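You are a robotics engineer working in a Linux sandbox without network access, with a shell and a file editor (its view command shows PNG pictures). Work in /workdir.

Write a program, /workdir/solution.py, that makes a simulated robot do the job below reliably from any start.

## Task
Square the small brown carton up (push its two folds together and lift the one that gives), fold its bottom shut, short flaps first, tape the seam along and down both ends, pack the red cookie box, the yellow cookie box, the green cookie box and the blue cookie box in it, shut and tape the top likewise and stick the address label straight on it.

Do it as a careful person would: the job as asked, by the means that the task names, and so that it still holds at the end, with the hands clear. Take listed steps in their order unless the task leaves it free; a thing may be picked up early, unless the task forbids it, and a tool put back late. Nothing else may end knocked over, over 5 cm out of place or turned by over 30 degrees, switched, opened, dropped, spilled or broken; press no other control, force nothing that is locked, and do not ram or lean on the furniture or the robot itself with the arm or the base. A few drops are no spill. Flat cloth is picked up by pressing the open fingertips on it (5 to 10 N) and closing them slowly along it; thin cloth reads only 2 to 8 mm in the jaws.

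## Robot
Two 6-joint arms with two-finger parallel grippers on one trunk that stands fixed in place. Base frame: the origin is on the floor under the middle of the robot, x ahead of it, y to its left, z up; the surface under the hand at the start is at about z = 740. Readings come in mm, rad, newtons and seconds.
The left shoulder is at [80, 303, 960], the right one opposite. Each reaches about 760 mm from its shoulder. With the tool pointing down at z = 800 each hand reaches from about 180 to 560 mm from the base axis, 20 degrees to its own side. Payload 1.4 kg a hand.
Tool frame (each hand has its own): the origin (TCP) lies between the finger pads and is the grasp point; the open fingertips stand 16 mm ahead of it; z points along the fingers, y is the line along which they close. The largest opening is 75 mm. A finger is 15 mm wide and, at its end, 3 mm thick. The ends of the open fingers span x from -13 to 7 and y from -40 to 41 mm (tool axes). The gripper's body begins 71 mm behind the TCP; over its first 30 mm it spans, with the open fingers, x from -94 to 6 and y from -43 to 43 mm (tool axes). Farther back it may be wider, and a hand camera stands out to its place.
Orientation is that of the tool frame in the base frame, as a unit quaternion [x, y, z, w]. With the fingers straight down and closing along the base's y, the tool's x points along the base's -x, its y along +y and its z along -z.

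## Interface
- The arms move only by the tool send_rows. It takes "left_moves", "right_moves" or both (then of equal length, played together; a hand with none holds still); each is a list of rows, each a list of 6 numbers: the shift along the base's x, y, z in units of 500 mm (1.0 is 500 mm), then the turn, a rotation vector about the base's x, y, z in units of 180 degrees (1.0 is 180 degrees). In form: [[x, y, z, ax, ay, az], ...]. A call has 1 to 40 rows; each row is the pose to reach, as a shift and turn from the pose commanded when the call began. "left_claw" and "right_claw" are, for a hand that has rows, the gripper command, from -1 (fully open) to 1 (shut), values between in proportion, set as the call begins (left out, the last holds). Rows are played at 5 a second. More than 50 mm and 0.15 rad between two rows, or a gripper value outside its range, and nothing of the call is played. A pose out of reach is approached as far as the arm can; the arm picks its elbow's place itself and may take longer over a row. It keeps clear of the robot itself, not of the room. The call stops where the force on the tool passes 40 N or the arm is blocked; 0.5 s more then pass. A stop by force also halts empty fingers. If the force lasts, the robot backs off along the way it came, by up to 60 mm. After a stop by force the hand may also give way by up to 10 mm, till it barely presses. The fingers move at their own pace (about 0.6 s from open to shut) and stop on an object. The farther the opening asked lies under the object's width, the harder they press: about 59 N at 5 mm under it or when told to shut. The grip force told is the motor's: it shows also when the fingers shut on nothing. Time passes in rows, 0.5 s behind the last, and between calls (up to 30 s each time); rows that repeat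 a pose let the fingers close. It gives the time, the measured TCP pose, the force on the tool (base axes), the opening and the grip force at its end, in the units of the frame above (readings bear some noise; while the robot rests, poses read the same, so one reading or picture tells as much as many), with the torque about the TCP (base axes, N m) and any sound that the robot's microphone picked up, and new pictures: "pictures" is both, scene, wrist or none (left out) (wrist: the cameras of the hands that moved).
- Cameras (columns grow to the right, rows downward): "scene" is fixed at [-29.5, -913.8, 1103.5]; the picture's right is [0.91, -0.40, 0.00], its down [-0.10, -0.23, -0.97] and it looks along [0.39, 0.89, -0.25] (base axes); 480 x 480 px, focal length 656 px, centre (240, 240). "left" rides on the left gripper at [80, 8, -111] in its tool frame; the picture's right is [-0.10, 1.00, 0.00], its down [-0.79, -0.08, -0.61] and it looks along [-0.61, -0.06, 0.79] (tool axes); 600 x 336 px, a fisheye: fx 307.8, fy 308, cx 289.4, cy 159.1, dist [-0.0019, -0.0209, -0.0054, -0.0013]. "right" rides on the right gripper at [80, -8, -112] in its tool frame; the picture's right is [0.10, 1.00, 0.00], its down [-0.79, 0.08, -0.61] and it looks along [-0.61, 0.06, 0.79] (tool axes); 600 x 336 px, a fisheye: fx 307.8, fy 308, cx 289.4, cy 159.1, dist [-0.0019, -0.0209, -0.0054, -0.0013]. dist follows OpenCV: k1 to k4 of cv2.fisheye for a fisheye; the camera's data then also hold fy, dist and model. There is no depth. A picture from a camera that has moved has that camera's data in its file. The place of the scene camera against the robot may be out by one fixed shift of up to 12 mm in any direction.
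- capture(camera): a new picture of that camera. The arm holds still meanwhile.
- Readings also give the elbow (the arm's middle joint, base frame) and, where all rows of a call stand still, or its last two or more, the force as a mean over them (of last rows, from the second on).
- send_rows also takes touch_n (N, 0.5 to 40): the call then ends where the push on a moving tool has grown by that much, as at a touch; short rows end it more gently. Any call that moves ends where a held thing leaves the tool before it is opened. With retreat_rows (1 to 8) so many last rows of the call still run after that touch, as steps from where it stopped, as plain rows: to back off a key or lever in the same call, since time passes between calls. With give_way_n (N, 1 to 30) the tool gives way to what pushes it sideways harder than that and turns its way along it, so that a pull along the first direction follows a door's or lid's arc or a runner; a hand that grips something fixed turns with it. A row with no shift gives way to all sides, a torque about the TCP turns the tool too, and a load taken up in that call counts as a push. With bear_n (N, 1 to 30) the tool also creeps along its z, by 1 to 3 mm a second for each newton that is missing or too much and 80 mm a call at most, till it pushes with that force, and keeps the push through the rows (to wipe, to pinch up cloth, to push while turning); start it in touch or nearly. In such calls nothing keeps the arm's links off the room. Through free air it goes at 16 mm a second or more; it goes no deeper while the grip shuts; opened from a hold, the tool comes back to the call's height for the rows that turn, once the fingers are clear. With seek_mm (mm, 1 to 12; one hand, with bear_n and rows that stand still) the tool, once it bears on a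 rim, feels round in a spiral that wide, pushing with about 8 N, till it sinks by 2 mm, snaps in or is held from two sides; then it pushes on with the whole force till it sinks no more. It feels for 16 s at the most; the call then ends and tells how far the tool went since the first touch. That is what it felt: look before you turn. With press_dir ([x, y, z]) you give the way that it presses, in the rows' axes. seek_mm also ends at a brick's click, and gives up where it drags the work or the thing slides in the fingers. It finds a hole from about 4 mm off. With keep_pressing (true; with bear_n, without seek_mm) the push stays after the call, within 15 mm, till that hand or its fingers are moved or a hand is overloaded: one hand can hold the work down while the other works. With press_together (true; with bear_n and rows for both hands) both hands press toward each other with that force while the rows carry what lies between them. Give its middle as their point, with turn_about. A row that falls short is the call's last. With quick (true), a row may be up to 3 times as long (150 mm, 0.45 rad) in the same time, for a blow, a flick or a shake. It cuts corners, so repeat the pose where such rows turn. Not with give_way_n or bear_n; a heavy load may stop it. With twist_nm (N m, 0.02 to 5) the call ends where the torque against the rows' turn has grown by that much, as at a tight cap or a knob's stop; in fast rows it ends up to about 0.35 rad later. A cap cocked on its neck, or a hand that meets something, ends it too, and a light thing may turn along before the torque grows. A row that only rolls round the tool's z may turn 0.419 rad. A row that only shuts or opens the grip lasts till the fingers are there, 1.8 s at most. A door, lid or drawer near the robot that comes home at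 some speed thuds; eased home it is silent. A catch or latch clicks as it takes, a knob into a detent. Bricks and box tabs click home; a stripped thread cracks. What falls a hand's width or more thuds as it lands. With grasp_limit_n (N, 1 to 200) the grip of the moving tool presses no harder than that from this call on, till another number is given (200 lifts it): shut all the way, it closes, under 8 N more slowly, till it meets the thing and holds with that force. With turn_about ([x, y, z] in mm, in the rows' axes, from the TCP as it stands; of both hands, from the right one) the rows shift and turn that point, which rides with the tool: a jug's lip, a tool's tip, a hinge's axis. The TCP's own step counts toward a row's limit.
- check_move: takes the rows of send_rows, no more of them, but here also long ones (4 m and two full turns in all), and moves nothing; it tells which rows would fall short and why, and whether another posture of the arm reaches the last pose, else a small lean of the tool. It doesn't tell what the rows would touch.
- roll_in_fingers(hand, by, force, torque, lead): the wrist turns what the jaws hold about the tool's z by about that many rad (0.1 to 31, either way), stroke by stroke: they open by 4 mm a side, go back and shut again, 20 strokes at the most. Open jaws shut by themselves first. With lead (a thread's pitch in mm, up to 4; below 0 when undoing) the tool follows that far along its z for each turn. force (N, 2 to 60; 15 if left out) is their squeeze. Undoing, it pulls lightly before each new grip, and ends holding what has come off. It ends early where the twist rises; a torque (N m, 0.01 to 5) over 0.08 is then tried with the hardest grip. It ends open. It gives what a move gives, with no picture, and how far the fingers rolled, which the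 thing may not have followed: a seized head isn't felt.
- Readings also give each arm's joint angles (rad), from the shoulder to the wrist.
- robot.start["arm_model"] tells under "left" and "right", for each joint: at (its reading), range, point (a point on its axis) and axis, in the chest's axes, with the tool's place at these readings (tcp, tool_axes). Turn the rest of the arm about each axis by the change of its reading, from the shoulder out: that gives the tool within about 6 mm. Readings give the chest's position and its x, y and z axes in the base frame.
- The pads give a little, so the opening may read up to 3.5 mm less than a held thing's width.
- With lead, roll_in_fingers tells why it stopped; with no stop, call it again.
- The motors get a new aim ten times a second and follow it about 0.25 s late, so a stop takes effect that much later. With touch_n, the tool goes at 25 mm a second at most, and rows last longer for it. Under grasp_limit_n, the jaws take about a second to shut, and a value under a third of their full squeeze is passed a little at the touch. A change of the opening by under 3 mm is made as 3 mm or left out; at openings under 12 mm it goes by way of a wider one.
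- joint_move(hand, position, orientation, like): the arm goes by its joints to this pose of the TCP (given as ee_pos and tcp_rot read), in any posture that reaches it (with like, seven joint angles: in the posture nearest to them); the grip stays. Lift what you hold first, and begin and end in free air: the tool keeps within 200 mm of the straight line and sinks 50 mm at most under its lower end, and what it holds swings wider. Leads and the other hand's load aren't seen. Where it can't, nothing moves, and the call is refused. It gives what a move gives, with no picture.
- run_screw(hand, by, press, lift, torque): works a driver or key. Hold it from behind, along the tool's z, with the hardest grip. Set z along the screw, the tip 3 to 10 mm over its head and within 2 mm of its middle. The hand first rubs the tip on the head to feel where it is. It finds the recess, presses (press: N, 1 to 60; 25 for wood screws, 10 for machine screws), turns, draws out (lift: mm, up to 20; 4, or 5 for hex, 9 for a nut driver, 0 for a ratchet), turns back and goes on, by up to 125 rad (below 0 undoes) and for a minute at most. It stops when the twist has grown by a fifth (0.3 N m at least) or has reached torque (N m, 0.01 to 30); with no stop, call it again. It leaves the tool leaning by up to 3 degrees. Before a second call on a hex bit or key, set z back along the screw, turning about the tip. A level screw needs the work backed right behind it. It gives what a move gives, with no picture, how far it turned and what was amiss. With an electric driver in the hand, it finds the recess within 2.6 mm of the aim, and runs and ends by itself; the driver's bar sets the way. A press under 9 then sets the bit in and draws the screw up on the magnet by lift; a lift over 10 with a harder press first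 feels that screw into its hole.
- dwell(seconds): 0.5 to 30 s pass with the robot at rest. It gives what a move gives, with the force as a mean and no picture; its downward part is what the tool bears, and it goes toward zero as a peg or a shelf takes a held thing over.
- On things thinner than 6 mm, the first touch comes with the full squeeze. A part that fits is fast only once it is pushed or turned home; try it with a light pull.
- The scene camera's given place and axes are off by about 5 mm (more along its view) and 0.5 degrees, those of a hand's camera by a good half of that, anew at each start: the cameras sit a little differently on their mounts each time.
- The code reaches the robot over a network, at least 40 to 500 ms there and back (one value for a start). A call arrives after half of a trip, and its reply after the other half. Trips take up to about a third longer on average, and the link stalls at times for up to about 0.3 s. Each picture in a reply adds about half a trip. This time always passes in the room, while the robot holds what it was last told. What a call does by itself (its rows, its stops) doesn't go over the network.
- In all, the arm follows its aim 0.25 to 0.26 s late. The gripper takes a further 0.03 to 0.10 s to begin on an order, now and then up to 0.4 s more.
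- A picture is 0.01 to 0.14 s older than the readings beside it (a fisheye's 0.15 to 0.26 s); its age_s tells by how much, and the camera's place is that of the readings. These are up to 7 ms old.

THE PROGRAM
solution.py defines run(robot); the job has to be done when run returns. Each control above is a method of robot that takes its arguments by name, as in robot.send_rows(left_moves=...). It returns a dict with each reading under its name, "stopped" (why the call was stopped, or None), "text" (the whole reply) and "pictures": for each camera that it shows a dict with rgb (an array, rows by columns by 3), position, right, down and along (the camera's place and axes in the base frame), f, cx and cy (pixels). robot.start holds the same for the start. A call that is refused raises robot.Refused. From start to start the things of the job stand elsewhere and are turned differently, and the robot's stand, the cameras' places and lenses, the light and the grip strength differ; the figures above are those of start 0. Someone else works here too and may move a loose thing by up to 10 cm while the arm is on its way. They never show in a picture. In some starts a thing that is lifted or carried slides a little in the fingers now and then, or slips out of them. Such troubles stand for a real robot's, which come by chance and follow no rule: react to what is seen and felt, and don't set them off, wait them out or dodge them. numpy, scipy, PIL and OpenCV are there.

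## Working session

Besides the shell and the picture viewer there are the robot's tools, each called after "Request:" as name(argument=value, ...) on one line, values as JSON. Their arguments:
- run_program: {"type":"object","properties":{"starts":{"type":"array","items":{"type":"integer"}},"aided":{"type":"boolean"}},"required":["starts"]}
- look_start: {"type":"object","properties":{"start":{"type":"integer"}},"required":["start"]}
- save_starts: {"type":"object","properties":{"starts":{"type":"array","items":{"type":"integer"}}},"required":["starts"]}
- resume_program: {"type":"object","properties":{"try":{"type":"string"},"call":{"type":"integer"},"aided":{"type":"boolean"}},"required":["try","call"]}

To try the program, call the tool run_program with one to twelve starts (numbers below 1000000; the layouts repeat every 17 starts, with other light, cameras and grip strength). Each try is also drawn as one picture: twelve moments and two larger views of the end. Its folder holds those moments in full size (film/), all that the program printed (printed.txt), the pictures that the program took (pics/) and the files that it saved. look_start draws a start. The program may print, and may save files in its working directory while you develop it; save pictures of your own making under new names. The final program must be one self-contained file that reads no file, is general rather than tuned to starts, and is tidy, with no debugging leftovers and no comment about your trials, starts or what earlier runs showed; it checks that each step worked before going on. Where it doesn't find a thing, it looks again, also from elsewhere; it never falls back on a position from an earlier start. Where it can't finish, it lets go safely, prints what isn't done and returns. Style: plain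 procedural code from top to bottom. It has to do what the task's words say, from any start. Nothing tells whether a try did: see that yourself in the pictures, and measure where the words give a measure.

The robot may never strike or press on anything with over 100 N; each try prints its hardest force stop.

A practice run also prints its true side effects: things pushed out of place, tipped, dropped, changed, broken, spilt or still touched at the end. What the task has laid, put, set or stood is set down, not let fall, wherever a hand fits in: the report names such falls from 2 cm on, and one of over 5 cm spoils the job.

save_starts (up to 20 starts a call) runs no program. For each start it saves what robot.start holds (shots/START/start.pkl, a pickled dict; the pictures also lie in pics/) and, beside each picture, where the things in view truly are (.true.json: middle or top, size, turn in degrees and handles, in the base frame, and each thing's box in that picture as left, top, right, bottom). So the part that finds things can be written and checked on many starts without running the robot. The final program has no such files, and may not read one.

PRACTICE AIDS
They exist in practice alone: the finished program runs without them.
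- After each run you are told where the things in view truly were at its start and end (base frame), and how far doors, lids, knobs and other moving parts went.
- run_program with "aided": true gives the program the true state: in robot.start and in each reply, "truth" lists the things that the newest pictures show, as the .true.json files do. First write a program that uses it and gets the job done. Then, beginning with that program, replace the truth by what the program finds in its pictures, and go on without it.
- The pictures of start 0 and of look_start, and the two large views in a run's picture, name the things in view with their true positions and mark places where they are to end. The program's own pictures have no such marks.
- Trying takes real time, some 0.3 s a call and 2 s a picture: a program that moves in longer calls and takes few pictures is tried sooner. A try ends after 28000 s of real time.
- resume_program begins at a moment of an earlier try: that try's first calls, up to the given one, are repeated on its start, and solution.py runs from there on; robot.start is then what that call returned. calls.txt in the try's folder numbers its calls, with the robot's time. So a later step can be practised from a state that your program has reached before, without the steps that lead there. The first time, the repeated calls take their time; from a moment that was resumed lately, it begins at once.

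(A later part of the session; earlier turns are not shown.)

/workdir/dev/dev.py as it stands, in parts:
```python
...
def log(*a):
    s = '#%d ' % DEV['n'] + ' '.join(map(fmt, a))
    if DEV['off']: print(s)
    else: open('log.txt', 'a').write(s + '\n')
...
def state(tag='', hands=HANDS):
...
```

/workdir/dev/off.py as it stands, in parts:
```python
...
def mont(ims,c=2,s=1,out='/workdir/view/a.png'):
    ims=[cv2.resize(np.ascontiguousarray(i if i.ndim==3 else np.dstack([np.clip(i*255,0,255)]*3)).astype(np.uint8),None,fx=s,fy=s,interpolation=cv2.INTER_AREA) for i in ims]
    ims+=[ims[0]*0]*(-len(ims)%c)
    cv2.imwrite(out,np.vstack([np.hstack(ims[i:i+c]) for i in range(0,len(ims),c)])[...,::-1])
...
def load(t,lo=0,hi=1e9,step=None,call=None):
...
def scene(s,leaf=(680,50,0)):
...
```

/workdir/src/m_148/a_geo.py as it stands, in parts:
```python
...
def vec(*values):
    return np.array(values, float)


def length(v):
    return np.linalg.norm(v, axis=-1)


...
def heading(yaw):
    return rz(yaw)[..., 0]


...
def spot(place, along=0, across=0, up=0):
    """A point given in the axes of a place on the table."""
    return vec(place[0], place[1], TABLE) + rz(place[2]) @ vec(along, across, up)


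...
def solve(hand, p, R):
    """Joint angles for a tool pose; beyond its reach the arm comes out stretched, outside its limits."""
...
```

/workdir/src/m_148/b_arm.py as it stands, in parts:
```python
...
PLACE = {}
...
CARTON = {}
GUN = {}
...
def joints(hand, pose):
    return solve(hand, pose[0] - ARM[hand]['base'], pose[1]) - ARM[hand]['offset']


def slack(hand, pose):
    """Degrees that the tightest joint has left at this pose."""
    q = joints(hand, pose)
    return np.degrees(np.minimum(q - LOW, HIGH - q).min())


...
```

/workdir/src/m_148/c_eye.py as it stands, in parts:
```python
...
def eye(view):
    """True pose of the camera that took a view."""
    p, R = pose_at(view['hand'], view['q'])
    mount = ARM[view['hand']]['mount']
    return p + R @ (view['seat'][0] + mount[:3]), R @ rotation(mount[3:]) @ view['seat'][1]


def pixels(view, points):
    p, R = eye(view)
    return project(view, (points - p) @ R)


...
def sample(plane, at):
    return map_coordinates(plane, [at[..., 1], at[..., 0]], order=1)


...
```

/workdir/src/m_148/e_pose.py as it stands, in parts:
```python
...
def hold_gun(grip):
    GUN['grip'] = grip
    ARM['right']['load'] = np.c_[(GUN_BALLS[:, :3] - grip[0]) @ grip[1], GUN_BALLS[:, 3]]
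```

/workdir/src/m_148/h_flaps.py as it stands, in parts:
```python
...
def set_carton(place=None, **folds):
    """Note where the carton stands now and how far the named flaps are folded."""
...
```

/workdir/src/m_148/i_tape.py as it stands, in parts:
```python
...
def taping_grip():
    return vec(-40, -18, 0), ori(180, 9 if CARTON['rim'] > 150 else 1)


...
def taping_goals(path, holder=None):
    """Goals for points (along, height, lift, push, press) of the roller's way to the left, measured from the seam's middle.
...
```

```bash
cd /workdir && tools/fin 145_start0 145_start1 145_start3 145_start6 145_start7 145_start9 145_start10 145_start13 144_start82; grep -H -B2 "gun lost" runs/*/log.txt | grep -v 145_ | cut -c1-170; cat dev/dev.py | cut -c1-200
```

```text
runs/135_start38/log.txt-#520 == 13 putting the tape gun back t 1141 cpu 49
runs/135_start38/log.txt-#521 ! stopped in row 11 (right hand): the held thing left the tool; the commanded pose is now the measured one heard: thud
runs/135_start38/log.txt:#521 gun lost [622. -313. 771.] y88.0 t5
--
runs/144_start82/log.txt-#438 lifted rol [-232 -4 -16] true [-459 -3 -38] e11 t1 c [403 -20] -88 Ft87
runs/144_start82/log.txt-#439 ! stopped in row 29 (right hand): the held thing left the tool; the commanded pose is now the measured one
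runs/144_start82/log.txt:#439 gun lost (old)[319. -371. 826.] y70.0 t1
--
runs/144_start93/log.txt-#457 seat [-2.8 -0.4 0.4] 0.25 [0. 0. 0.]
runs/144_start93/log.txt-#458 ! stopped in row 6 (right hand): the held thing left the tool; the commanded pose is now the measured one
runs/144_start93/log.txt:#458 gun lost [393. -447. 769.] y79.0 t0
--
--
--
--
--
--
--
--
--
--
runs/147_start101/log.txt-#263 lifted rol [-196 -147 -92] true [-415 -147 -114] e11 t0 c [406 -22] -91
runs/147_start101/log.txt-#264 ! stopped in row 28 (right hand): the held thing left the tool; the commanded pose is now the measured one
runs/147_start101/log.txt:#264 gun lost (old)[442. -329. 823.] y65.0 t0
--
runs/147_start117/log.txt-#225 seat (array([-2. , 0.1, 0.9]), np.float64(0.2)) [0. 0. 0.]
runs/147_start117/log.txt-#226 ! stopped in row 5 (right hand): the held thing left the tool; the commanded pose is now the measured one
runs/147_start117/log.txt:#226 gun lost [437. -268. 769.] y80.0 t0
--
runs/148_start127/log.txt-#227 seat (array([0.5, -1.6, -0.5]), np.float64(0.2)) [0. 0. 0.]
runs/148_start127/log.txt-#228 ! stopped in row 6 (right hand): the held thing left the tool; the commanded pose is now the measured one
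runs/148_start127/log.txt:#228 gun lost [451. -280. 769.] y76.0 t0
--
runs/148_start135/log.txt-#506 seat (array([3.1, -1.1, -2.3]), np.float64(0.2)) [0. 0. 0.]
runs/148_start135/log.txt-#507 ! stopped in row 6 (right hand): the held thing left the tool; the commanded pose is now the measured one
runs/148_start135/log.txt:#507 gun lost [417. -371. 769.] y55.0 t0
import pickle, base64, zlib, time, traceback
np.set_printoptions(precision=1, suppress=True, linewidth=190)
DEV = dict(n=0, T={}, now={}, off=False, fits=[], opt=OPTIONS, resume=RESUME_DATA, saved={}, low={}, views=[], nfit=0)
def fmt(a): return ('%.1f' % a if abs(a) >= 2 else '%.2f' % a) if isinstance(a, (float, np.floating)) else ' '.join(str(a).split()).replace('[ ', '[')
def log(*a):
    s = '#%d ' % DEV['n'] + ' '.join(map(fmt, a))
    if DEV['off']: print(s)
    else: open('log.txt', 'a').write(s + '\n')
def why(h, q, w=None):
    names = list(SOLID) + ['arm']; g = {k: round(float(clearance(h, q, w, [x for x in names if x != k]))) for k in names}
    return {k: v for k, v in sorted(g.items(), key=lambda x: x[1])[:2]}
def watch(h, pose):
    s = slack(h, pose)
    if s < min(3, DEV['low'].get(h, (9,))[0]): DEV['low'][h] = (s, np.degrees(joints(h, pose)).round())
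def show_fit(views, boxes, found):
    ims = []
    for v, (m, e, n, _) in list(zip(views, found))[-(99 if DEV['off'] else 4):]:
        im = v['rgb'].copy(); im[v['open'] < .5] //= 2
        for p in e: cv2.circle(im, np.round(p).astype(int).tolist(), 2, (255, 0, 255), -1)
        for p in pixels(v, mark_points(boxes, m)[0]): cv2.circle(im, np.round(p).astype(int).tolist(), 1, (0, 255, 0), -1)
        ims.append(im)
    DEV['fits'] = ims
    if not DEV['off'] and ims:
        DEV['nfit'] += 1; cv2.imwrite('fit%03d_%02d.jpg' % (DEV['n'], DEV['nfit'] % 100), np.hstack(ims)[..., ::-1])
def _note(r):
    if r.get('truth') is not None:
        DEV['now'] = {t['name'].replace('small brown carton', 'c').replace(' cookie box', '').replace('red tape ', '').replace('address ', '').strip(): {k: v for k, v in t.items() if k != 'box'} for t
_ask = ask
def keep(): DEV['saved'][-DEV['n'] - 1] = zlib.compress(pickle.dumps(dict(STORES(), n=DEV['n'], T=DEV['T'], step=DEV.get('step'))))
def ask(control, **a):
    if not DEV['off']: keep()
    r = _ask(control, **a); DEV['n'] += 1; _note(r)
    odd = [k + ': ' + str(r[k]) for k in r if not k.startswith(('left_', 'right_', 'chest', 'left joints', 'right joints', 'stop')) and k not in ('t', 'text', 'pictures', 'truth', 'taken')]
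    if control == 'check_move': log('?', r['text'][:110])
    elif odd or r['stopped']: log('!', r['stopped'] or '', *odd)
    for h, v in DEV['low'].items(): log('low slack', h, *v)
    DEV['low'] = {}
    return r
_develop = develop
def develop(hand, picture):
    if not DEV['off']: DEV['views'].append((DEV['n'], hand, dict(picture, rgb=cv2.imencode('.png', picture['rgb'])[1]), {k: v for k, v in NOW.items() if k not in ('pictures', 'truth', 'text', 'arm_mod
    return _develop(hand, picture)
def truth(name):
    t = DEV['T'].get(name)
    return t and '%s%s y%s t%s' % ('' if name in DEV['now'] else '(old)', vec(*t['centre']), t.get('yaw'), t.get('tilt'))
STORES = lambda: {k: v for k, v in globals().items() if k in ('ARM', 'PLACE', 'SOLID', 'CARTON', 'GUN', 'ROOM')}
def run(robot):
    begin(robot); _note(robot.start); first = 0
    if DEV['resume']:
        st = pickle.loads(zlib.decompress(base64.b64decode(DEV['resume'])))
        for k, v in STORES().items(): v.clear(); v.update(st.get(k, {}))
        if 'carton' in PLACE: set_carton()
        DEV['n'] = st['n']; DEV['T'] = {**st['T'], **DEV['T']}; first = DEV['opt'].get('first', st['step'])
    try:
        for k in range(first, len(STEPS) + 1):
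            DEV['step'] = k; DEV['saved'][k] = pickle.dumps(dict(STORES(), n=DEV['n'], T=DEV['T'], step=k))
            if k == len(STEPS) or k == DEV['opt'].get('stop'): print('OK to', k, '#', DEV['n']); break
            log('==', k, STEPS[k][0], 't %.0f cpu %.0f' % (NOW['t'], time.process_time())); STEPS[k][1](*STEPS[k][2:])
        if 'probe' in globals(): probe()
    except Exception as e:
        log(repr(e) + str([(f.name, f.line[:40]) for f in traceback.extract_tb(e.__traceback__)][:0:-1]) if not isinstance(e, RuntimeError) else 'FAIL %s %s' % (e, [f.name for f in traceback.extract_t
    keep(); pickle.dump((DEV['saved'], DEV['views'], STORES()), open('state.pkl', 'wb'))
def tplace(name):
    T = DEV['T']
    if name == 'flat':
        if 'c' not in T: return None
        p = vec(*T['c']['centre'][:2], T['c']['yaw']); return vec(*spot(p, 75)[:2], p[2])
    if name == 'carton': return tcarton() and vec(*tcarton()[0][:2], tcarton()[1])
    t = T.get({'leaflet': 'carton leaflet'}.get(name, name))
    return t and vec(*t['centre'][:2], t['yaw'] + 90 * (name in ('label', 'leaflet')))
def miss(name, place):
    t = tplace(name)
    if t is None: return ''
    d = place[:3] - t; d[2] = wrap(d[2], 180 if name in COOKIES + ('carton',) else 360); return 'miss ' + fmt(d)
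def tcarton():
    T = DEV['T']
    if 'c left wall' not in T or 'c right wall' not in T: return None
    a, b = vec(*T['c left wall']['centre']), vec(*T['c right wall']['centre']); return (a + b) / 2, yaw_of(b - a)
def state(tag='', hands=HANDS):
    T = DEV['now']; o = []
    for h in hands:
        d = where(h)[0] + 16 * where(h)[1][:, 2] - aim(h)[0] - 16 * aim(h)[1][:, 2]
        o.append('%s d%s F%s w%.0f' % (h[0], fmt(d.round().astype(int)), fmt(np.round(NOW[h + '_ft_force']).astype(int)), opening(h)))
    if 'c left wall' in T and 'c right wall' in T: o.append('mid %s y%.0f' % (fmt(tcarton()[0].round().astype(int)), tcarton()[1]))
    if 'c' in T: o.append('t%s' % T['c']['tilt'])
    w = [T[k]['now'] if k != 'c back wall' else 180 - T[k]['now'] for k in ('c left wall', 'c right wall', 'c back wall') if k in T]
    if w: o.append('th%.0f' % w[0])
    o += [k.split()[1][0].upper() + k.split()[2][0] + '%.0f' % T[k]['now'] for k in sorted(T) if 'flap' in k and abs(T[k]['now']) > 2.5 and (abs(T[k]['now'] - 90) > 2.5 or CARTON.get('rim') == 175 or 
    if not DEV.get('dry'): log(tag, *o)
def gunstate(tag=''):
    if DEV.get('dry') or 'c inside' not in DEV['T']: return
    p, R = where('right'); G = R @ GUN['grip'][1].T; o = p - G @ GUN['grip'][0]; t = DEV['T']['gun']; c = DEV['T']['c inside']
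    m = tcarton(); T = DEV['now']
    F = rz(m[1] + 180 * (abs(wrap(m[1] + 90)) < 90)); top = vec(*m[0][:2], TABLE + CARTON['rim'] + 3); r = (o + G @ ROLLER - top) @ F
    d = vec(*t['handles'][0]) - t['centre']; e = np.degrees(np.arctan2(d[2], length(d[:2]))) + 10.95
    e0 = np.degrees(np.arctan2(-G[2, 0], -G[:, 0] @ F[:, 0]))
    tr = (t['centre'] + G @ rz(e - e0) @ ROLLER - top + 2 * Z) @ F if 0 else (t['centre'] + rotation(-F[:, 1] * np.radians(e - e0)) @ G @ ROLLER - top + 2 * Z) @ F
    log(tag, 'rol', r.round().astype(int), 'true', tr.round().astype(int), 'e%.0f t%s' % (e, t['tilt']), 'c', m[0][:2].round().astype(int), round(m[1]),
        *[k.split()[1][0].upper() + k.split()[2][0] + '%.0f' % T[k]['now'] for k in sorted(T) if 'flap' in k and abs(T[k]['now']) > 2.5 and abs(T[k]['now'] - 90) > 2.5])
```

View /workdir/view/a.png

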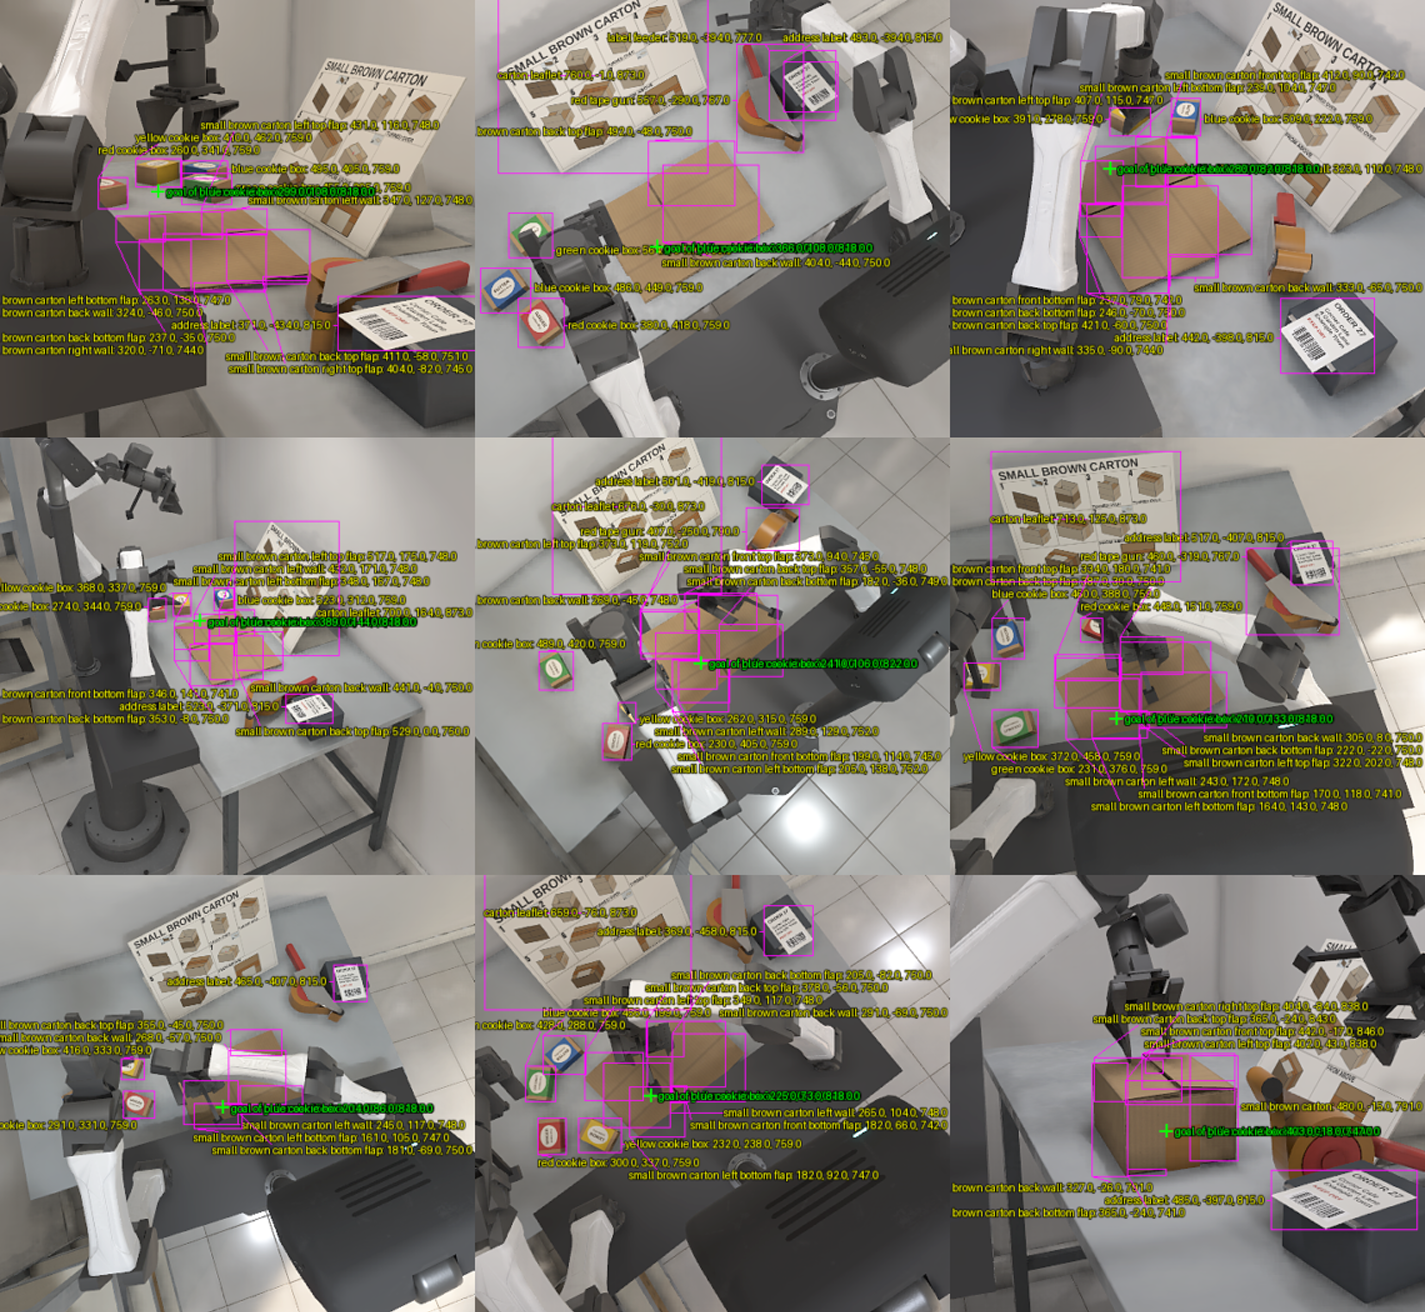

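```bash
cd /workdir && cat > /tmp/b.py <<'EOF'
import glob,pickle,numpy as np,re
for f in sorted(glob.glob('runs/14[0-8]_*/state.pkl')+glob.glob('runs/13[0-9]_*/state.pkl')):
    if '145_' in f: continue
    try: saved,raw,st=pickle.load(open(f,'rb'))
    except Exception as e: continue
    if not raw or raw[0][0]>10: continue
    steps=[(int(m[1]),int(m[2])) for m in re.finditer(r'#(\d+) == (\d+)',open(f.replace('state.pkl','log.txt')).read())]
    first={};done=set();o=[]
    for n,h,p,now,T in raw:
        for k in ('red','yellow','green','blue','gun','label','label feeder','c','carton leaflet'):
            if k in T and k not in done:
                c=np.array(T[k]['centre']); first.setdefault(k,c)
                if np.linalg.norm(c-first[k])>12:
                    done.add(k); s=max(b for a,b in steps if a<=n)
                    normal={'gun':(5,),'label':(13,14),'c':(1,2)}.get(k,(1,9))
                    if s not in normal or (k in('red','yellow','green','blue','label') and abs(c[2]-first[k][2])<1 and np.linalg.norm(c-first[k])<105 and s!=1): o.append((k,n,s,(c-first[k]).tolist()))
    print(f[5:-10],o) if o else print('.',end='')
EOF
time python3 /tmp/b.py
```

```text
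134_start22 [('gun', 198, 6, [23.0, 78.0, 252.0]), ('green', 331, 9, [56.0, -53.0, 0.0])]
134_start27 [('blue', 327, 10, [57.0, -477.0, 8.0])]
.134_start29 [('blue', 337, 10, [-154.0, -451.0, 7.0])]
134_start32 [('c', 117, 3, [-148.0, 54.0, 0.0])]
.135_start34 [('c', 109, 3, [43.0, -49.0, 0.0])]
..135_start38 [('c', 144, 3, [-35.0, 6.0, 0.0]), ('red', 333, 9, [20.0, -74.0, 0.0])]
.135_start42 [('c', 122, 3, [21.0, 9.0, 0.0])]
137_start51 [('c', 109, 3, [43.0, -51.0, 0.0])]
.137_start55 [('c', 139, 3, [-30.0, 5.0, 0.0])]
137_start58 [('c', 109, 3, [117.0, -60.0, 0.0]), ('green', 323, 9, [21.0, -46.0, 0.0])]
...139_start59 [('green', 133, 2, [42.0, 23.0, 0.0])]
139_start62 [('blue', 354, 9, [54.0, -56.0, 0.0])]
139_start63 [('c', 149, 3, [-48.0, -30.0, 0.0]), ('blue', 385, 10, [-154.0, -455.0, 9.0])]
139_start66 [('c', 117, 3, [-147.0, 57.0, 0.0])]
.140_start56 [('gun', 205, 6, [19.0, 77.0, 254.0])]
.140_start61 [('gun', 205, 6, [67.0, 48.0, 254.0]), ('blue', 343, 10, [56.0, -485.0, 7.0])]
....141_start71 [('green', 355, 10, [-50.0, -353.0, 9.0])]
.141_start73 [('gun', 205, 6, [25.0, 77.0, 250.0]), ('green', 345, 9, [55.0, -57.0, 0.0])]
.....142_start78 [('blue', 355, 10, [56.0, -484.0, 6.0])]
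.......144_start89 [('green', 355, 9, [-91.0, 37.0, 0.0])]
.......147_start112 [('gun', 214, 6, [49.0, 55.0, 256.0]), ('blue', 352, 10, [54.0, -480.0, 8.0])]
.147_start114 [('blue', 351, 10, [-151.0, -449.0, 7.0])]
.......148_start123 [('red', 322, 9, [45.0, -24.0, 0.0]), ('green', 366, 9, [-91.0, 34.0, 0.0])]
148_start124 [('gun', 205, 6, [29.0, 76.0, 251.0]), ('green', 356, 9, [56.0, -57.0, 0.0])]
...148_start128 [('yellow', 322, 9, [-18.0, -46.0, 0.0])]
148_start129 [('gun', 204, 6, [57.0, 50.0, 255.0]), ('blue', 342, 10, [60.0, -477.0, 8.0])]
.
real	0m10.992s
user	0m1.679s
sys	0m1.948s
```

```bash
cd /workdir && cat > /tmp/a.py <<'EOF'
exec(open('/workdir/dev/off.py').read())
scene(0)
for rim,pl in ((175,(406,-22,-91)),(175,(414,-15,-96)),(101,(408,-22,-87))):
    CARTON.update(rim=rim,folds=[90]*4); set_carton(vec(*pl)); hold_gun(taping_grip()); GUN.update(lead=np.zeros(3),skew=0)
    for pt in ((135,45,55),(135,45,45),(135,45,65),(128,28,50),(128,28,58),(130,25,62),(100,50,58),(88,11.5,40),(118,-16,30),(130,-54,42),(110,8,43)):
        g=taping_goals([pt+(0,0)])[0]['right']; print(rim,pt,np.degrees(joints('right',g)+g[2]).round(),round(slack('right',g)))
EOF
tools/o; grep -h -A1 -B1 snap runs/148_start120/log.txt | cut -c1-150; grep -h "low slack" runs/148_*/log.txt | sort -t'#' -k2 -n | cut -c1-80 | awk '$5<1.5' | head -30
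```

```text
175 (135, 45, 55) [ 70.  45.  60. -38. 154. -54.] 23
175 (135, 45, 45) [ 71.  54.  47. -31. 154. -62.] 20
175 (135, 45, 65) [ 69.  36.  72. -44. 153. -45.] 23
175 (128, 28, 50) [ 71.  48.  61. -40. 154. -57.] 23
175 (128, 28, 58) [ 70.  41.  70. -44. 153. -51.] 23
175 (130, 25, 62) [ 69.  38.  74. -47. 153. -47.] 23
175 (100, 50, 58) [ 69.  33.  77. -43. 152. -50.] 24
175 (88, 11.5, 40) [ 70.  46.  71. -45. 153. -65.] 24
175 (118, -16, 30) [ 72.  65.  47. -37. 154. -73.] 20
175 (130, -54, 42) [ 72.  61.  58. -48. 154. -64.] 23
175 (110, 8, 43) [ 71.  50.  64. -43. 153. -63.] 24
175 (135, 45, 55) [ 68.  55.  42. -32. 156. -56.] 15
175 (135, 45, 45) [ 69.  72.  13. -16. 156. -63.] -14
175 (135, 45, 65) [ 67.  44.  59. -41. 156. -48.] 20
175 (128, 28, 50) [ 69.  58.  41. -33. 156. -60.] 15
175 (128, 28, 58) [ 68.  49.  56. -40. 156. -53.] 20
175 (130, 25, 62) [ 68.  46.  61. -44. 156. -50.] 20
175 (100, 50, 58) [ 67.  41.  65. -41. 155. -53.] 21
175 (88, 11.5, 40) [ 68.  54.  56. -40. 155. -66.] 21
175 (118, -16, 30) [ 70.  82.  13. -21. 156. -74.] -14
175 (130, -54, 42) [ 69.  72.  35. -38. 156. -66.] 9
175 (110, 8, 43) [ 69.  59.  47. -36. 156. -65.] 20
101 (135, 45, 55) [ 71.  45.  68. -30. 158. -39.] 20
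101 (135, 45, 45) [ 73.  54.  55. -26. 159. -49.] 19
101 (135, 45, 65) [ 70.  36.  81. -34. 156. -29.] 22
101 (128, 28, 50) [ 72.  49.  67. -33. 158. -44.] 20
101 (128, 28, 58) [ 71.  41.  77. -36. 157. -36.] 21
101 (130, 25, 62) [ 70.  39.  81. -37. 157. -32.] 21
101 (100, 50, 58) [ 70.  34.  84. -36. 156. -36.] 22
101 (88, 11.5, 40) [ 72.  50.  74. -40. 158. -54.] 20
101 (118, -16, 30) [ 74.  70.  47. -33. 160. -64.] 18
101 (130, -54, 42) [ 73.  65.  60. -41. 159. -52.] 19
101 (110, 8, 43) [ 72.  53.  68. -37. 158. -51.] 20
#268 (114.5, -54, 46, -4, 0) rol [112 3 -59] true [117 7 -59] e45 t91 c [410 -22] -93 Ft-3
#269 !  heard: snap
#270 seat (array([-1.1, 0.2, 0.2]), np.float64(0.1)) [-0.5 0.1 -0.6]
--
#451 (-114.5, -54, 78, 3, 0) rol [-111 -1 -52] true [-114 0 -51] e78 t92 c [410 -23] -88
#452 !  heard: snap, rip
#453 seat (array([-0.2, 0.5, -0.1]), np.float64(0.1)) [-0.1 -0.8 -0.6]
#453 (-114.5, -54, 78, 4.5, 0) rol [-110 -1 -54] true [-113 0 -52] e78 t92 c [410 -23] -88
#454 !  heard: snap, rip
#455 seat (array([-0.8, 0.7, 0.1]), np.float64(0.1)) [-0.8 -0.6 -0.4]
--
#485 (114.5, -54, 28, -4, 0) rol [111 1 -51] true [116 4 -52] e28 t91 c [410 -23] -89
#486 !  heard: snap, rip
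#487 seat (array([-0.8, 1.1, 0.1]), np.float64(0.1)) [-0.7 -0.2 -0.4]
--
#489 (130, -54, 42, 0, 0) rol [136 -1 -50] true [136 -1 -51] e43 t92 c [410 -23] -89
#492 !  heard: snap
#493 seat (array([0.1, 0.4, 0. ]), np.float64(0.1)) [0.2 -0.9 -0.4]
#8 low slack right 0.55 [5. 42. 51. 87. 90. -0.]
#8 low slack right 0.55 [5. 42. 51. 87. 90. -0.]
#8 low slack right 0.55 [5. 42. 51. 87. 90. -0.]
#8 low slack right 0.55 [5. 42. 51. 87. 90. -0.]
#8 low slack right 0.55 [5. 42. 51. 87. 90. -0.]
#8 low slack right 0.55 [5. 42. 51. 87. 90. -0.]
#8 low slack right 0.55 [5. 42. 51. 87. 90. -0.]
#8 low slack right 0.55 [5. 42. 51. 87. 90. 0.]
#8 low slack right 0.55 [5. 42. 51. 87. 90. 0.]
#8 low slack right 0.55 [5. 42. 51. 87. 90. 0.]
#8 low slack right 0.55 [5. 42. 51. 87. 90. 0.]
#8 low slack right 0.55 [5. 42. 51. 87. 90. 0.]
#10 low slack right 0.55 [10. 42. 51. 87. 90. -0.]
#10 low slack right 0.55 [25. 42. 51. 87. 90. 0.]
#10 low slack right 0.55 [30. 42. 51. 87. 90. -0.]
#10 low slack right 0.55 [30. 42. 51. 87. 90. 0.]
#10 low slack right 0.55 [35. 42. 51. 87. 90. -0.]
#10 low slack right 0.55 [35. 42. 51. 87. 90. -0.]
#10 low slack right 0.55 [35. 42. 51. 87. 90. -0.]
#10 low slack right 0.55 [35. 42. 51. 87. 90. 0.]
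#10 low slack right 0.55 [35. 42. 51. 87. 90. 0.]
#10 low slack right 0.55 [35. 42. 51. 87. 90. 0.]
#10 low slack right 0.55 [35. 42. 51. 87. 90. 0.]
#10 low slack right 0.55 [35. 42. 51. 87. 90. 0.]
#21 low slack left 0.55 [5. 42. 51. 87. 90. -0.]
#21 low slack left 0.55 [5. 42. 51. 87. 90. -0.]
#21 low slack left 0.55 [5. 42. 51. 87. 90. -0.]
#21 low slack left 0.55 [5. 42. 51. 87. 90. -0.]
#21 low slack left 0.55 [5. 42. 51. 87. 90. -0.]
#21 low slack left 0.55 [5. 42. 51. 87. 90. -0.]
```

```bash
cd /workdir && cat > /tmp/a.py <<'EOF'
exec(open('/workdir/dev/off.py').read())
for f in sorted(glob.glob('/workdir/runs/14[478]_*/log.txt')):
    t=f.split('/')[-2]; L=open(f).read()
    try: saved,raw,st=pickle.load(open(f.replace('log.txt','state.pkl'),'rb'))
    except: continue
    Q={n:np.degrees(np.delete(now['right_joint angles'],2)) for n,h,p,now,T in raw if h=='right'}
    o=[]
    for m in re.finditer(r'#(\d+) \(118, -16, 30, 0, 0\).* c (\[.*?\] -?\d+)',L):
        o.append('%s J3=%.0f'%(m[2],Q[int(m[1])][2]))
    for m in re.finditer(r'#(\d+) \(-145, -\d+, 78',L):
        s=pickle.loads(zlib.decompress(saved[-1-int(m[1])]))['ARM']['right']['sent']
        o.append('J4=%.0f/%.1f'%(Q[int(m[1])][3],np.degrees(solve('right',*s[:2]))[3]))
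    print(t,*o,sep='  ')
EOF
tools/o
```

```text
144_start79  [402 -18] -91 J3=52  [410 -20] -87 J3=56  J4=-81/-86.0  J4=-83/-87.4
144_start80  [406 -24] -95 J3=39  J4=-82/-85.6
144_start82  [404 -22] -90 J3=49  J4=-78/-82.4
144_start83  [406 -24] -93 J3=53  [408 -22] -87 J3=57  J4=-83/-87.4  J4=-83/-87.4
144_start84  [405 -20] -92 J3=44  [410 -22] -87 J3=48  J4=-80/-84.3  J4=-81/-86.0
144_start89  [402 -24] -94 J3=46  [408 -20] -87 J3=53  J4=-83/-86.3  J4=-83/-87.4
144_start93  [404 -28] -91 J3=54  [411 -18] -89 J3=44  J4=-81/-85.4  J4=-82/-87.4
147_start101
147_start102  [408 -24] -95 J3=44  [411 -22] -89 J3=44  J4=-76/-80.2  J4=-72/-75.3
147_start105  [412 -23] -90 J3=54  J4=-80/-84.6  J4=-83/-82.4
147_start106
147_start110  [408 -24] -90 J3=52  [407 -20] -86 J3=53  J4=-82/-86.6  J4=-83/-87.4
147_start111  [400 -22] -93 J3=47  [404 -20] -87 J3=52  J4=-77/-82.0  J4=-80/-84.1
147_start112  [400 -16] -93 J3=38  [408 -24] -87 J3=57  J4=-80/-84.5  J4=-81/-85.6
147_start113  [405 -18] -88 J3=58  [408 -22] -87 J3=59  J4=-80/-84.2  J4=-83/-87.4
147_start114  [408 -26] -95 J3=42  [412 -22] -87 J3=48  J4=-81/-85.6  J4=-83/-86.8
147_start115  [412 -18] -88 J3=56  [410 -20] -87 J3=51  J4=-74/-79.6  J4=-78/-82.8
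147_start116  [402 -20] -89 J3=55  [406 -19] -86 J3=53  [406 -19] -86 J3=54  J4=-77/-81.4  J4=-80/-84.6
147_start117  [410 -24] -91 J3=55  [416 -20] -88 J3=48  J4=-81/-86.2  J4=-82/-87.4
148_start118  [402 -22] -91 J3=46  [405 -21] -87 J3=47  J4=-70/-74.7  J4=-72/-77.5
148_start119  [408 -23] -94 J3=40  [406 -24] -90 J3=42  J4=-67/-70.9  J4=-68/-72.5
148_start120  [404 -22] -93 J3=43  [410 -22] -89 J3=45  J4=-71/-75.8  J4=-73/-77.3
148_start122  [404 -26] -94 J3=47  [407 -21] -87 J3=52  J4=-71/-75.7  J4=-74/-78.9
148_start123  [408 -24] -91 J3=49  [410 -24] -88 J3=44  J4=-71/-75.6  J4=-75/-78.6
148_start124  [405 -18] -91 J3=40  [408 -22] -88 J3=44  J4=-72/-76.0  J4=-73/-77.6
148_start125  [412 -20] -89 J3=50  [410 -20] -87 J3=49  J4=-71/-76.2  J4=-75/-79.7
148_start126  [406 -20] -89 J3=49  [405 -24] -87 J3=55  J4=-69/-73.8  J4=-76/-82.3
148_start127  [409 -29] -90 J3=50  [410 -14] -87 J3=44  J4=-71/-76.4  J4=-74/-79.7
148_start128  [398 -18] -94 J3=37  [410 -23] -87 J3=51  J4=-70/-74.0  J4=-71/-75.5
148_start129  [402 -23] -93 J3=42  [408 -22] -86 J3=50  J4=-71/-74.5  J4=-74/-81.1
148_start135  [407 -24] -91 J3=39  [410 -24] -89 J3=43  J4=-60/-63.0  J4=-70/-74.7
```

```bash
cd /workdir && tools/l 148_start120 444 462 | grep -v seat | cut -c1-140; ls runs/148_start120/film; cat > /tmp/a.py <<'EOF'
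exec(open('/workdir/dev/off.py').read())
V=load('148_start120',430,520)
print([(v['n'],v['hand'][0]) for v in V])
sel=[v for v in V if v['n'] in (445,447,453,457)]+[v for v in V if v['n']>494 and v['hand']=='left'][:4]
mont([v['rgb'] for v in sel],2)
EOF
tools/o
```

```text
#445 (-130, -54, 78, 0, 0) rol [-125 -2 -51] true [-124 -1 -48] e79 t92 c [410 -23] -88
#447 (-119, -54, 78, 0, 0) rol [-114 -1 -53] true [-115 0 -51] e78 t92 c [410 -23] -88
#449 (-114.5, -54, 78, 1.5, 0) rol [-112 -1 -53] true [-114 0 -51] e78 t92 c [410 -23] -88
#450 !  heard: rip
#451 (-114.5, -54, 78, 3, 0) rol [-111 -1 -52] true [-114 0 -51] e78 t92 c [410 -23] -88
#452 !  heard: snap, rip
#453 (-114.5, -54, 78, 4.5, 0) rol [-110 -1 -54] true [-113 0 -52] e78 t92 c [410 -23] -88
#454 !  heard: snap, rip
#455 (-114.5, -46, 76, 4.5, 0) rol [-110 3 -50] true [-113 4 -47] e76 t92 c [410 -23] -88
#456 !  heard: rip
#457 (-114.5, -33, 70, 4.5, 0) rol [-110 1 -32] true [-112 2 -30] e71 t92 c [410 -23] -88
#458 !  heard: rip
#459 (-114.5, -15, 63, 4.5, 0) rol [-110 1 -16] true [-113 3 -14] e63 t92 c [410 -23] -88
#461 (-90, 9, 56, 0, 0) rol [-86 1 10] true [-86 3 12] e56 t92 c [410 -23] -88
#462 !  heard: rip
00_0s.png
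01_39s.png
02_83s.png
03_122s.png
04_197s.png
05_280s.png
06_352s.png
07_488s.png
08_687s.png
09_850s.png
10_994s.png
11_1146s.png
[(431, 'r'), (433, 'r'), (435, 'r'), (438, 'r'), (441, 'r'), (443, 'r'), (445, 'r'), (447, 'r'), (449, 'r'), (451, 'r'), (453, 'r'), (455, 'r'), (457, 'r'), (459, 'r'), (461, 'r'), (464, 'r'
```

View /workdir/view/a.png

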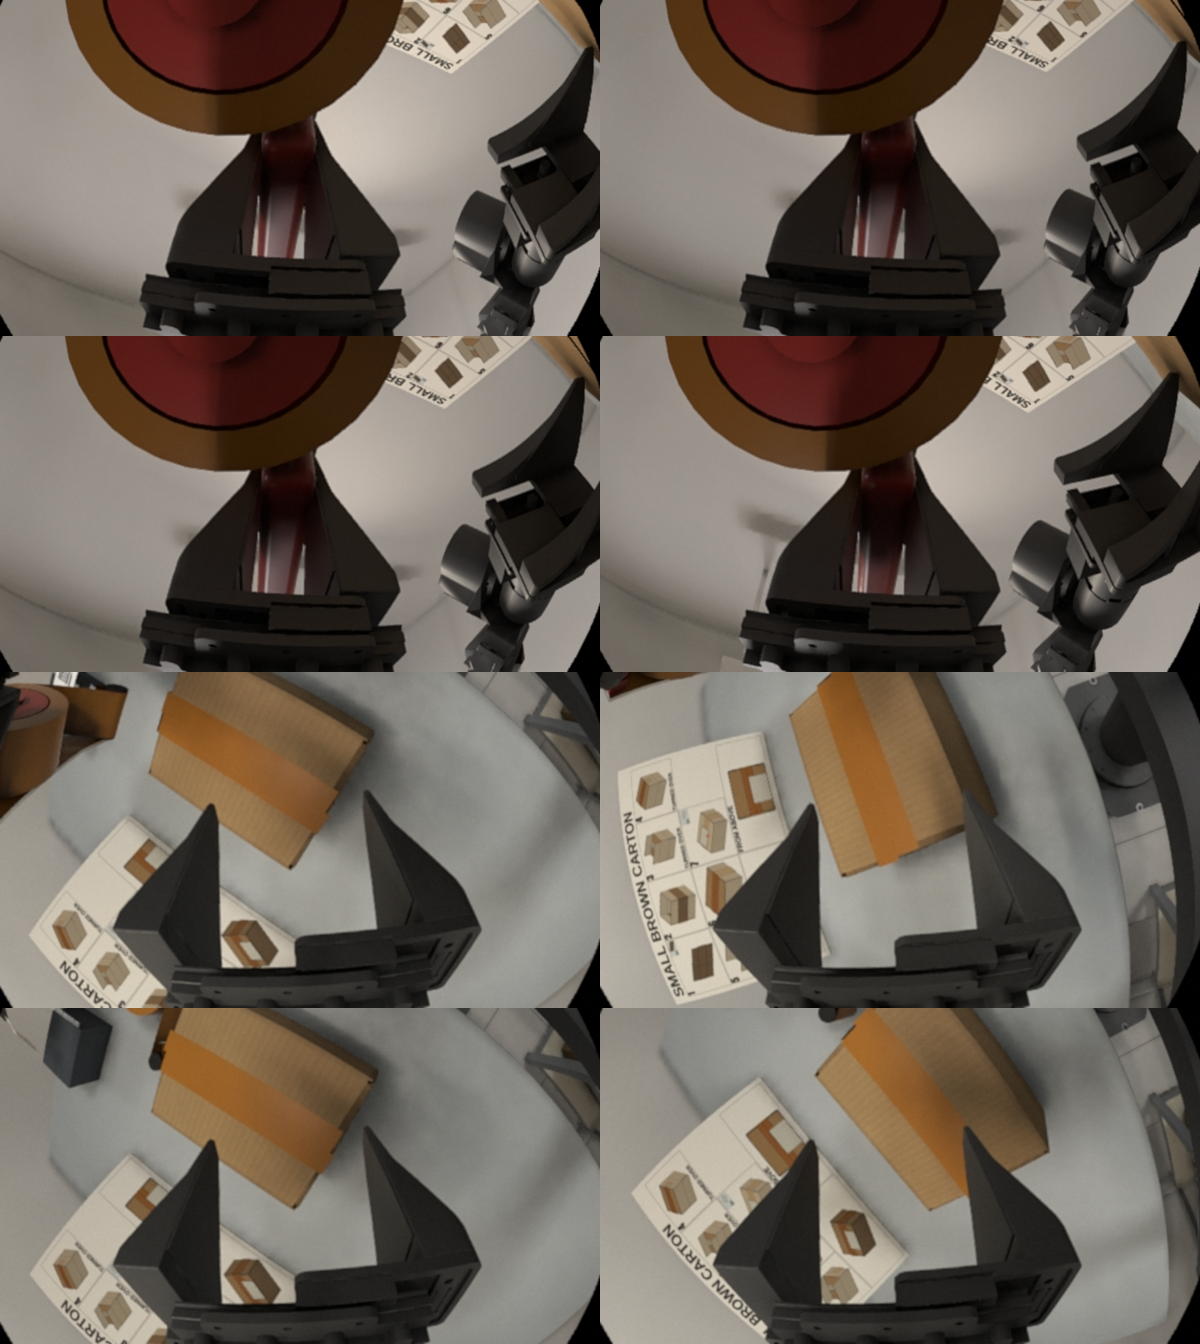

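View /workdir/runs/148_start120/film.png

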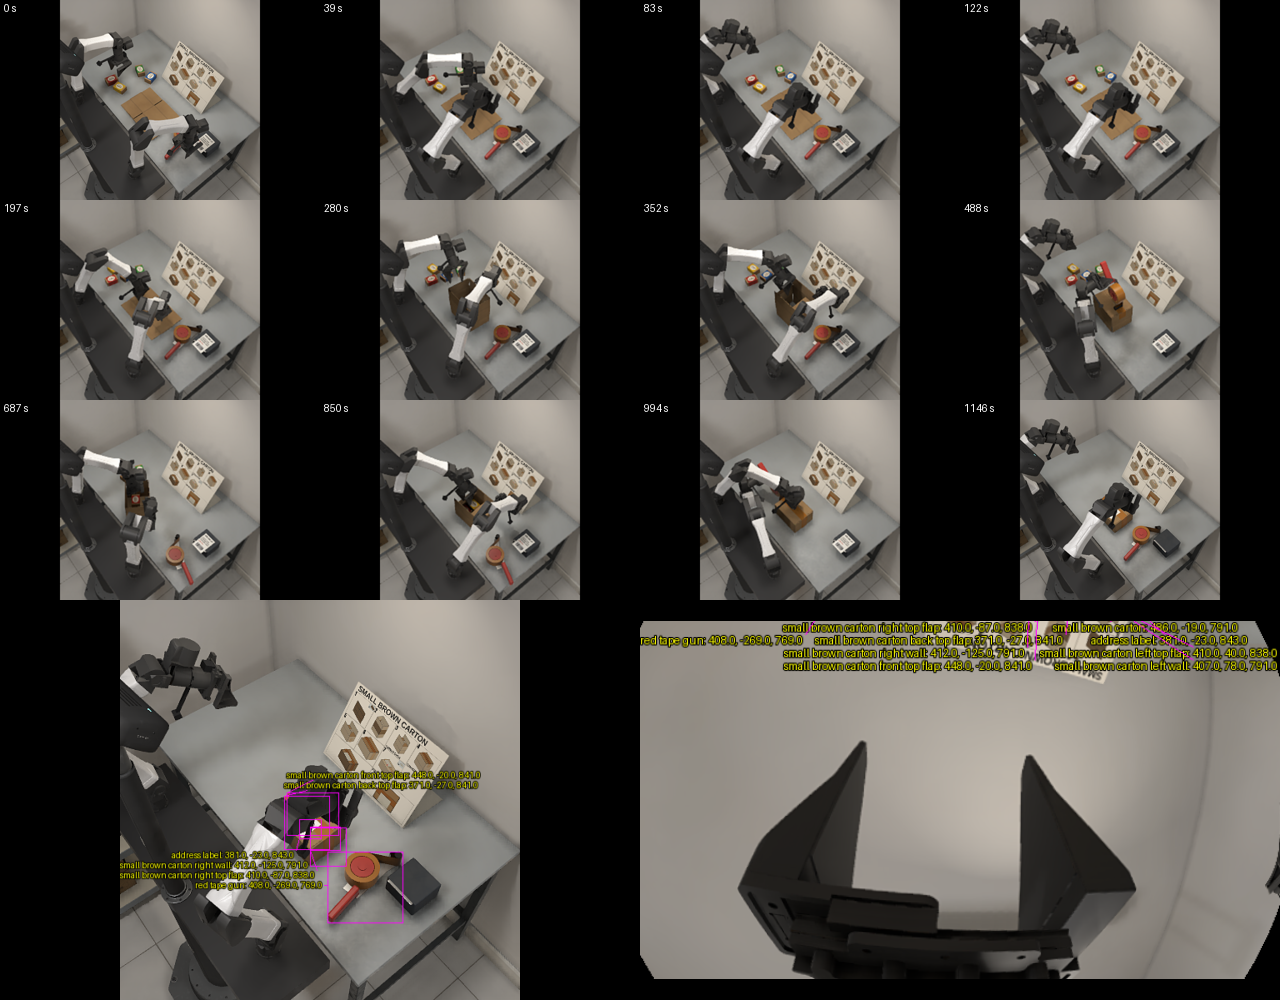

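```bash
cd /workdir; for t in runs/148_* runs/147_start11*; do echo $t $(grep -A2 snap $t/log.txt | grep -E "^#[0-9]+ \(" | cut -d')' -f1 | cut -d' ' -f2- | tr -d ' ' ); done; cat > /tmp/a.py <<'EOF'
exec(open('/workdir/dev/off.py').read())
# rectified pictures of both end walls from the best views after the top tape
def walls(t):
    n0=int(re.search(r'#(\d+) == 13',open(f'/workdir/runs/{t}/log.txt').read())[1])
    V=load(t,n0-6); pl=PLACE['carton']; out=[]
    for s in (1,-1):
        g=np.array([[spot(pl,103*s,s*n,z) for n in np.arange(-85,85,.8)] for z in np.arange(112,-8,-.8)])
        def merit(v):
            d=eye(v)[0]-spot(pl,103*s,0,50); at=pixels(v,g[::20,60:150:20]); return (d@heading(pl[2])*s)/length(d)**3*sample(v['open'],at).mean()**3
        v=max(V,key=merit); out.append(cv2.remap(v['rgb'],pixels(v,g).astype(np.float32),None,cv2.INTER_CUBIC))
    return [(255*(i/255.)**.65).astype(np.uint8) for i in out]
ims=[]
for t in sorted(glob.glob('/workdir/runs/148_*')): ims+=walls(t.split('/')[-1])
mont(ims,6)
EOF
tools/o
```

```text
runs/148_start118 (114.5,-54,51,-4,0 (-114.5,-46,76,4.5,0 (114.5,-54,40,-4,0 (-130,55,60,0,0
runs/148_start119 (114.5,-54,51,-4,0 (114.5,-54,40,-4,0 (-130,55,60,0,0
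runs/148_start120 (114.5,-54,51,-4,0 (-114.5,-54,78,4.5,0 (-114.5,-46,76,4.5,0 (114.5,-54,40,-4,0 (-130,55,60,0,0
runs/148_start122 (114.5,-54,51,-4,0 (114.5,-54,40,-4,0 (-130,55,60,0,0
runs/148_start123 (114.5,-54,51,-4,0 (-114.5,-46,76,4.5,0 (114.5,-54,40,-4,0 (-130,55,60,0,0
runs/148_start124 (114.5,-54,51,-4,0 (114.5,-54,40,-4,0 (-130,55,60,0,0
runs/148_start125 (114.5,-54,51,-4,0 (-114.5,-54,78,4.5,0 (114.5,-54,40,-4,0 (-130,55,60,0,0
runs/148_start126 (114.5,-54,51,-4,0 (114.5,-54,40,-4,0 (-130,55,60,0,0
runs/148_start127 (114.5,-54,51,-4,0 (114.5,-54,40,-4,0 (-130,55,60,0,0
runs/148_start128 (114.5,-54,51,-4,0 (114.5,-54,40,-4,0 (-130,55,60,0,0
runs/148_start129 (114.5,-54,51,-4,0 (114.5,-54,40,-4,0 (-130,55,60,0,0
runs/148_start135 (114.5,-54,51,-4,0 (114.5,-54,40,-4,0 (-130,55,60,0,0
runs/147_start110 (114.5,-54,51,-4,0 (-114.5,-46,76,4.5,0 (114.5,-54,40,-4,0 (-130,55,60,0,0
runs/147_start111 (114.5,-54,51,-4,0 (114.5,-54,40,-4,0 (-130,55,60,0,0
runs/147_start112 (114.5,-54,51,-4,0 (114.5,-54,40,-4,0 (-130,55,60,0,0
runs/147_start113 (114.5,-54,51,-4,0 (-114.5,-46,76,4.5,0 (114.5,-54,40,-4,0 (-130,55,60,0,0
runs/147_start114 (114.5,-54,51,-4,0 (114.5,-54,40,-4,0 (-130,55,60,0,0
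runs/147_start115 (114.5,-54,51,-4,0 (114.5,-54,40,-4,0 (-130,55,60,0,0
runs/147_start116 (114.5,-54,51,-4,0 (114.5,-54,40,-4,0 (-130,55,60,0,0
runs/147_start117 (114.5,-54,51,-4,0 (-114.5,-46,76,4.5,0 (114.5,-54,40,-4,0 (-130,55,60,0,0
```

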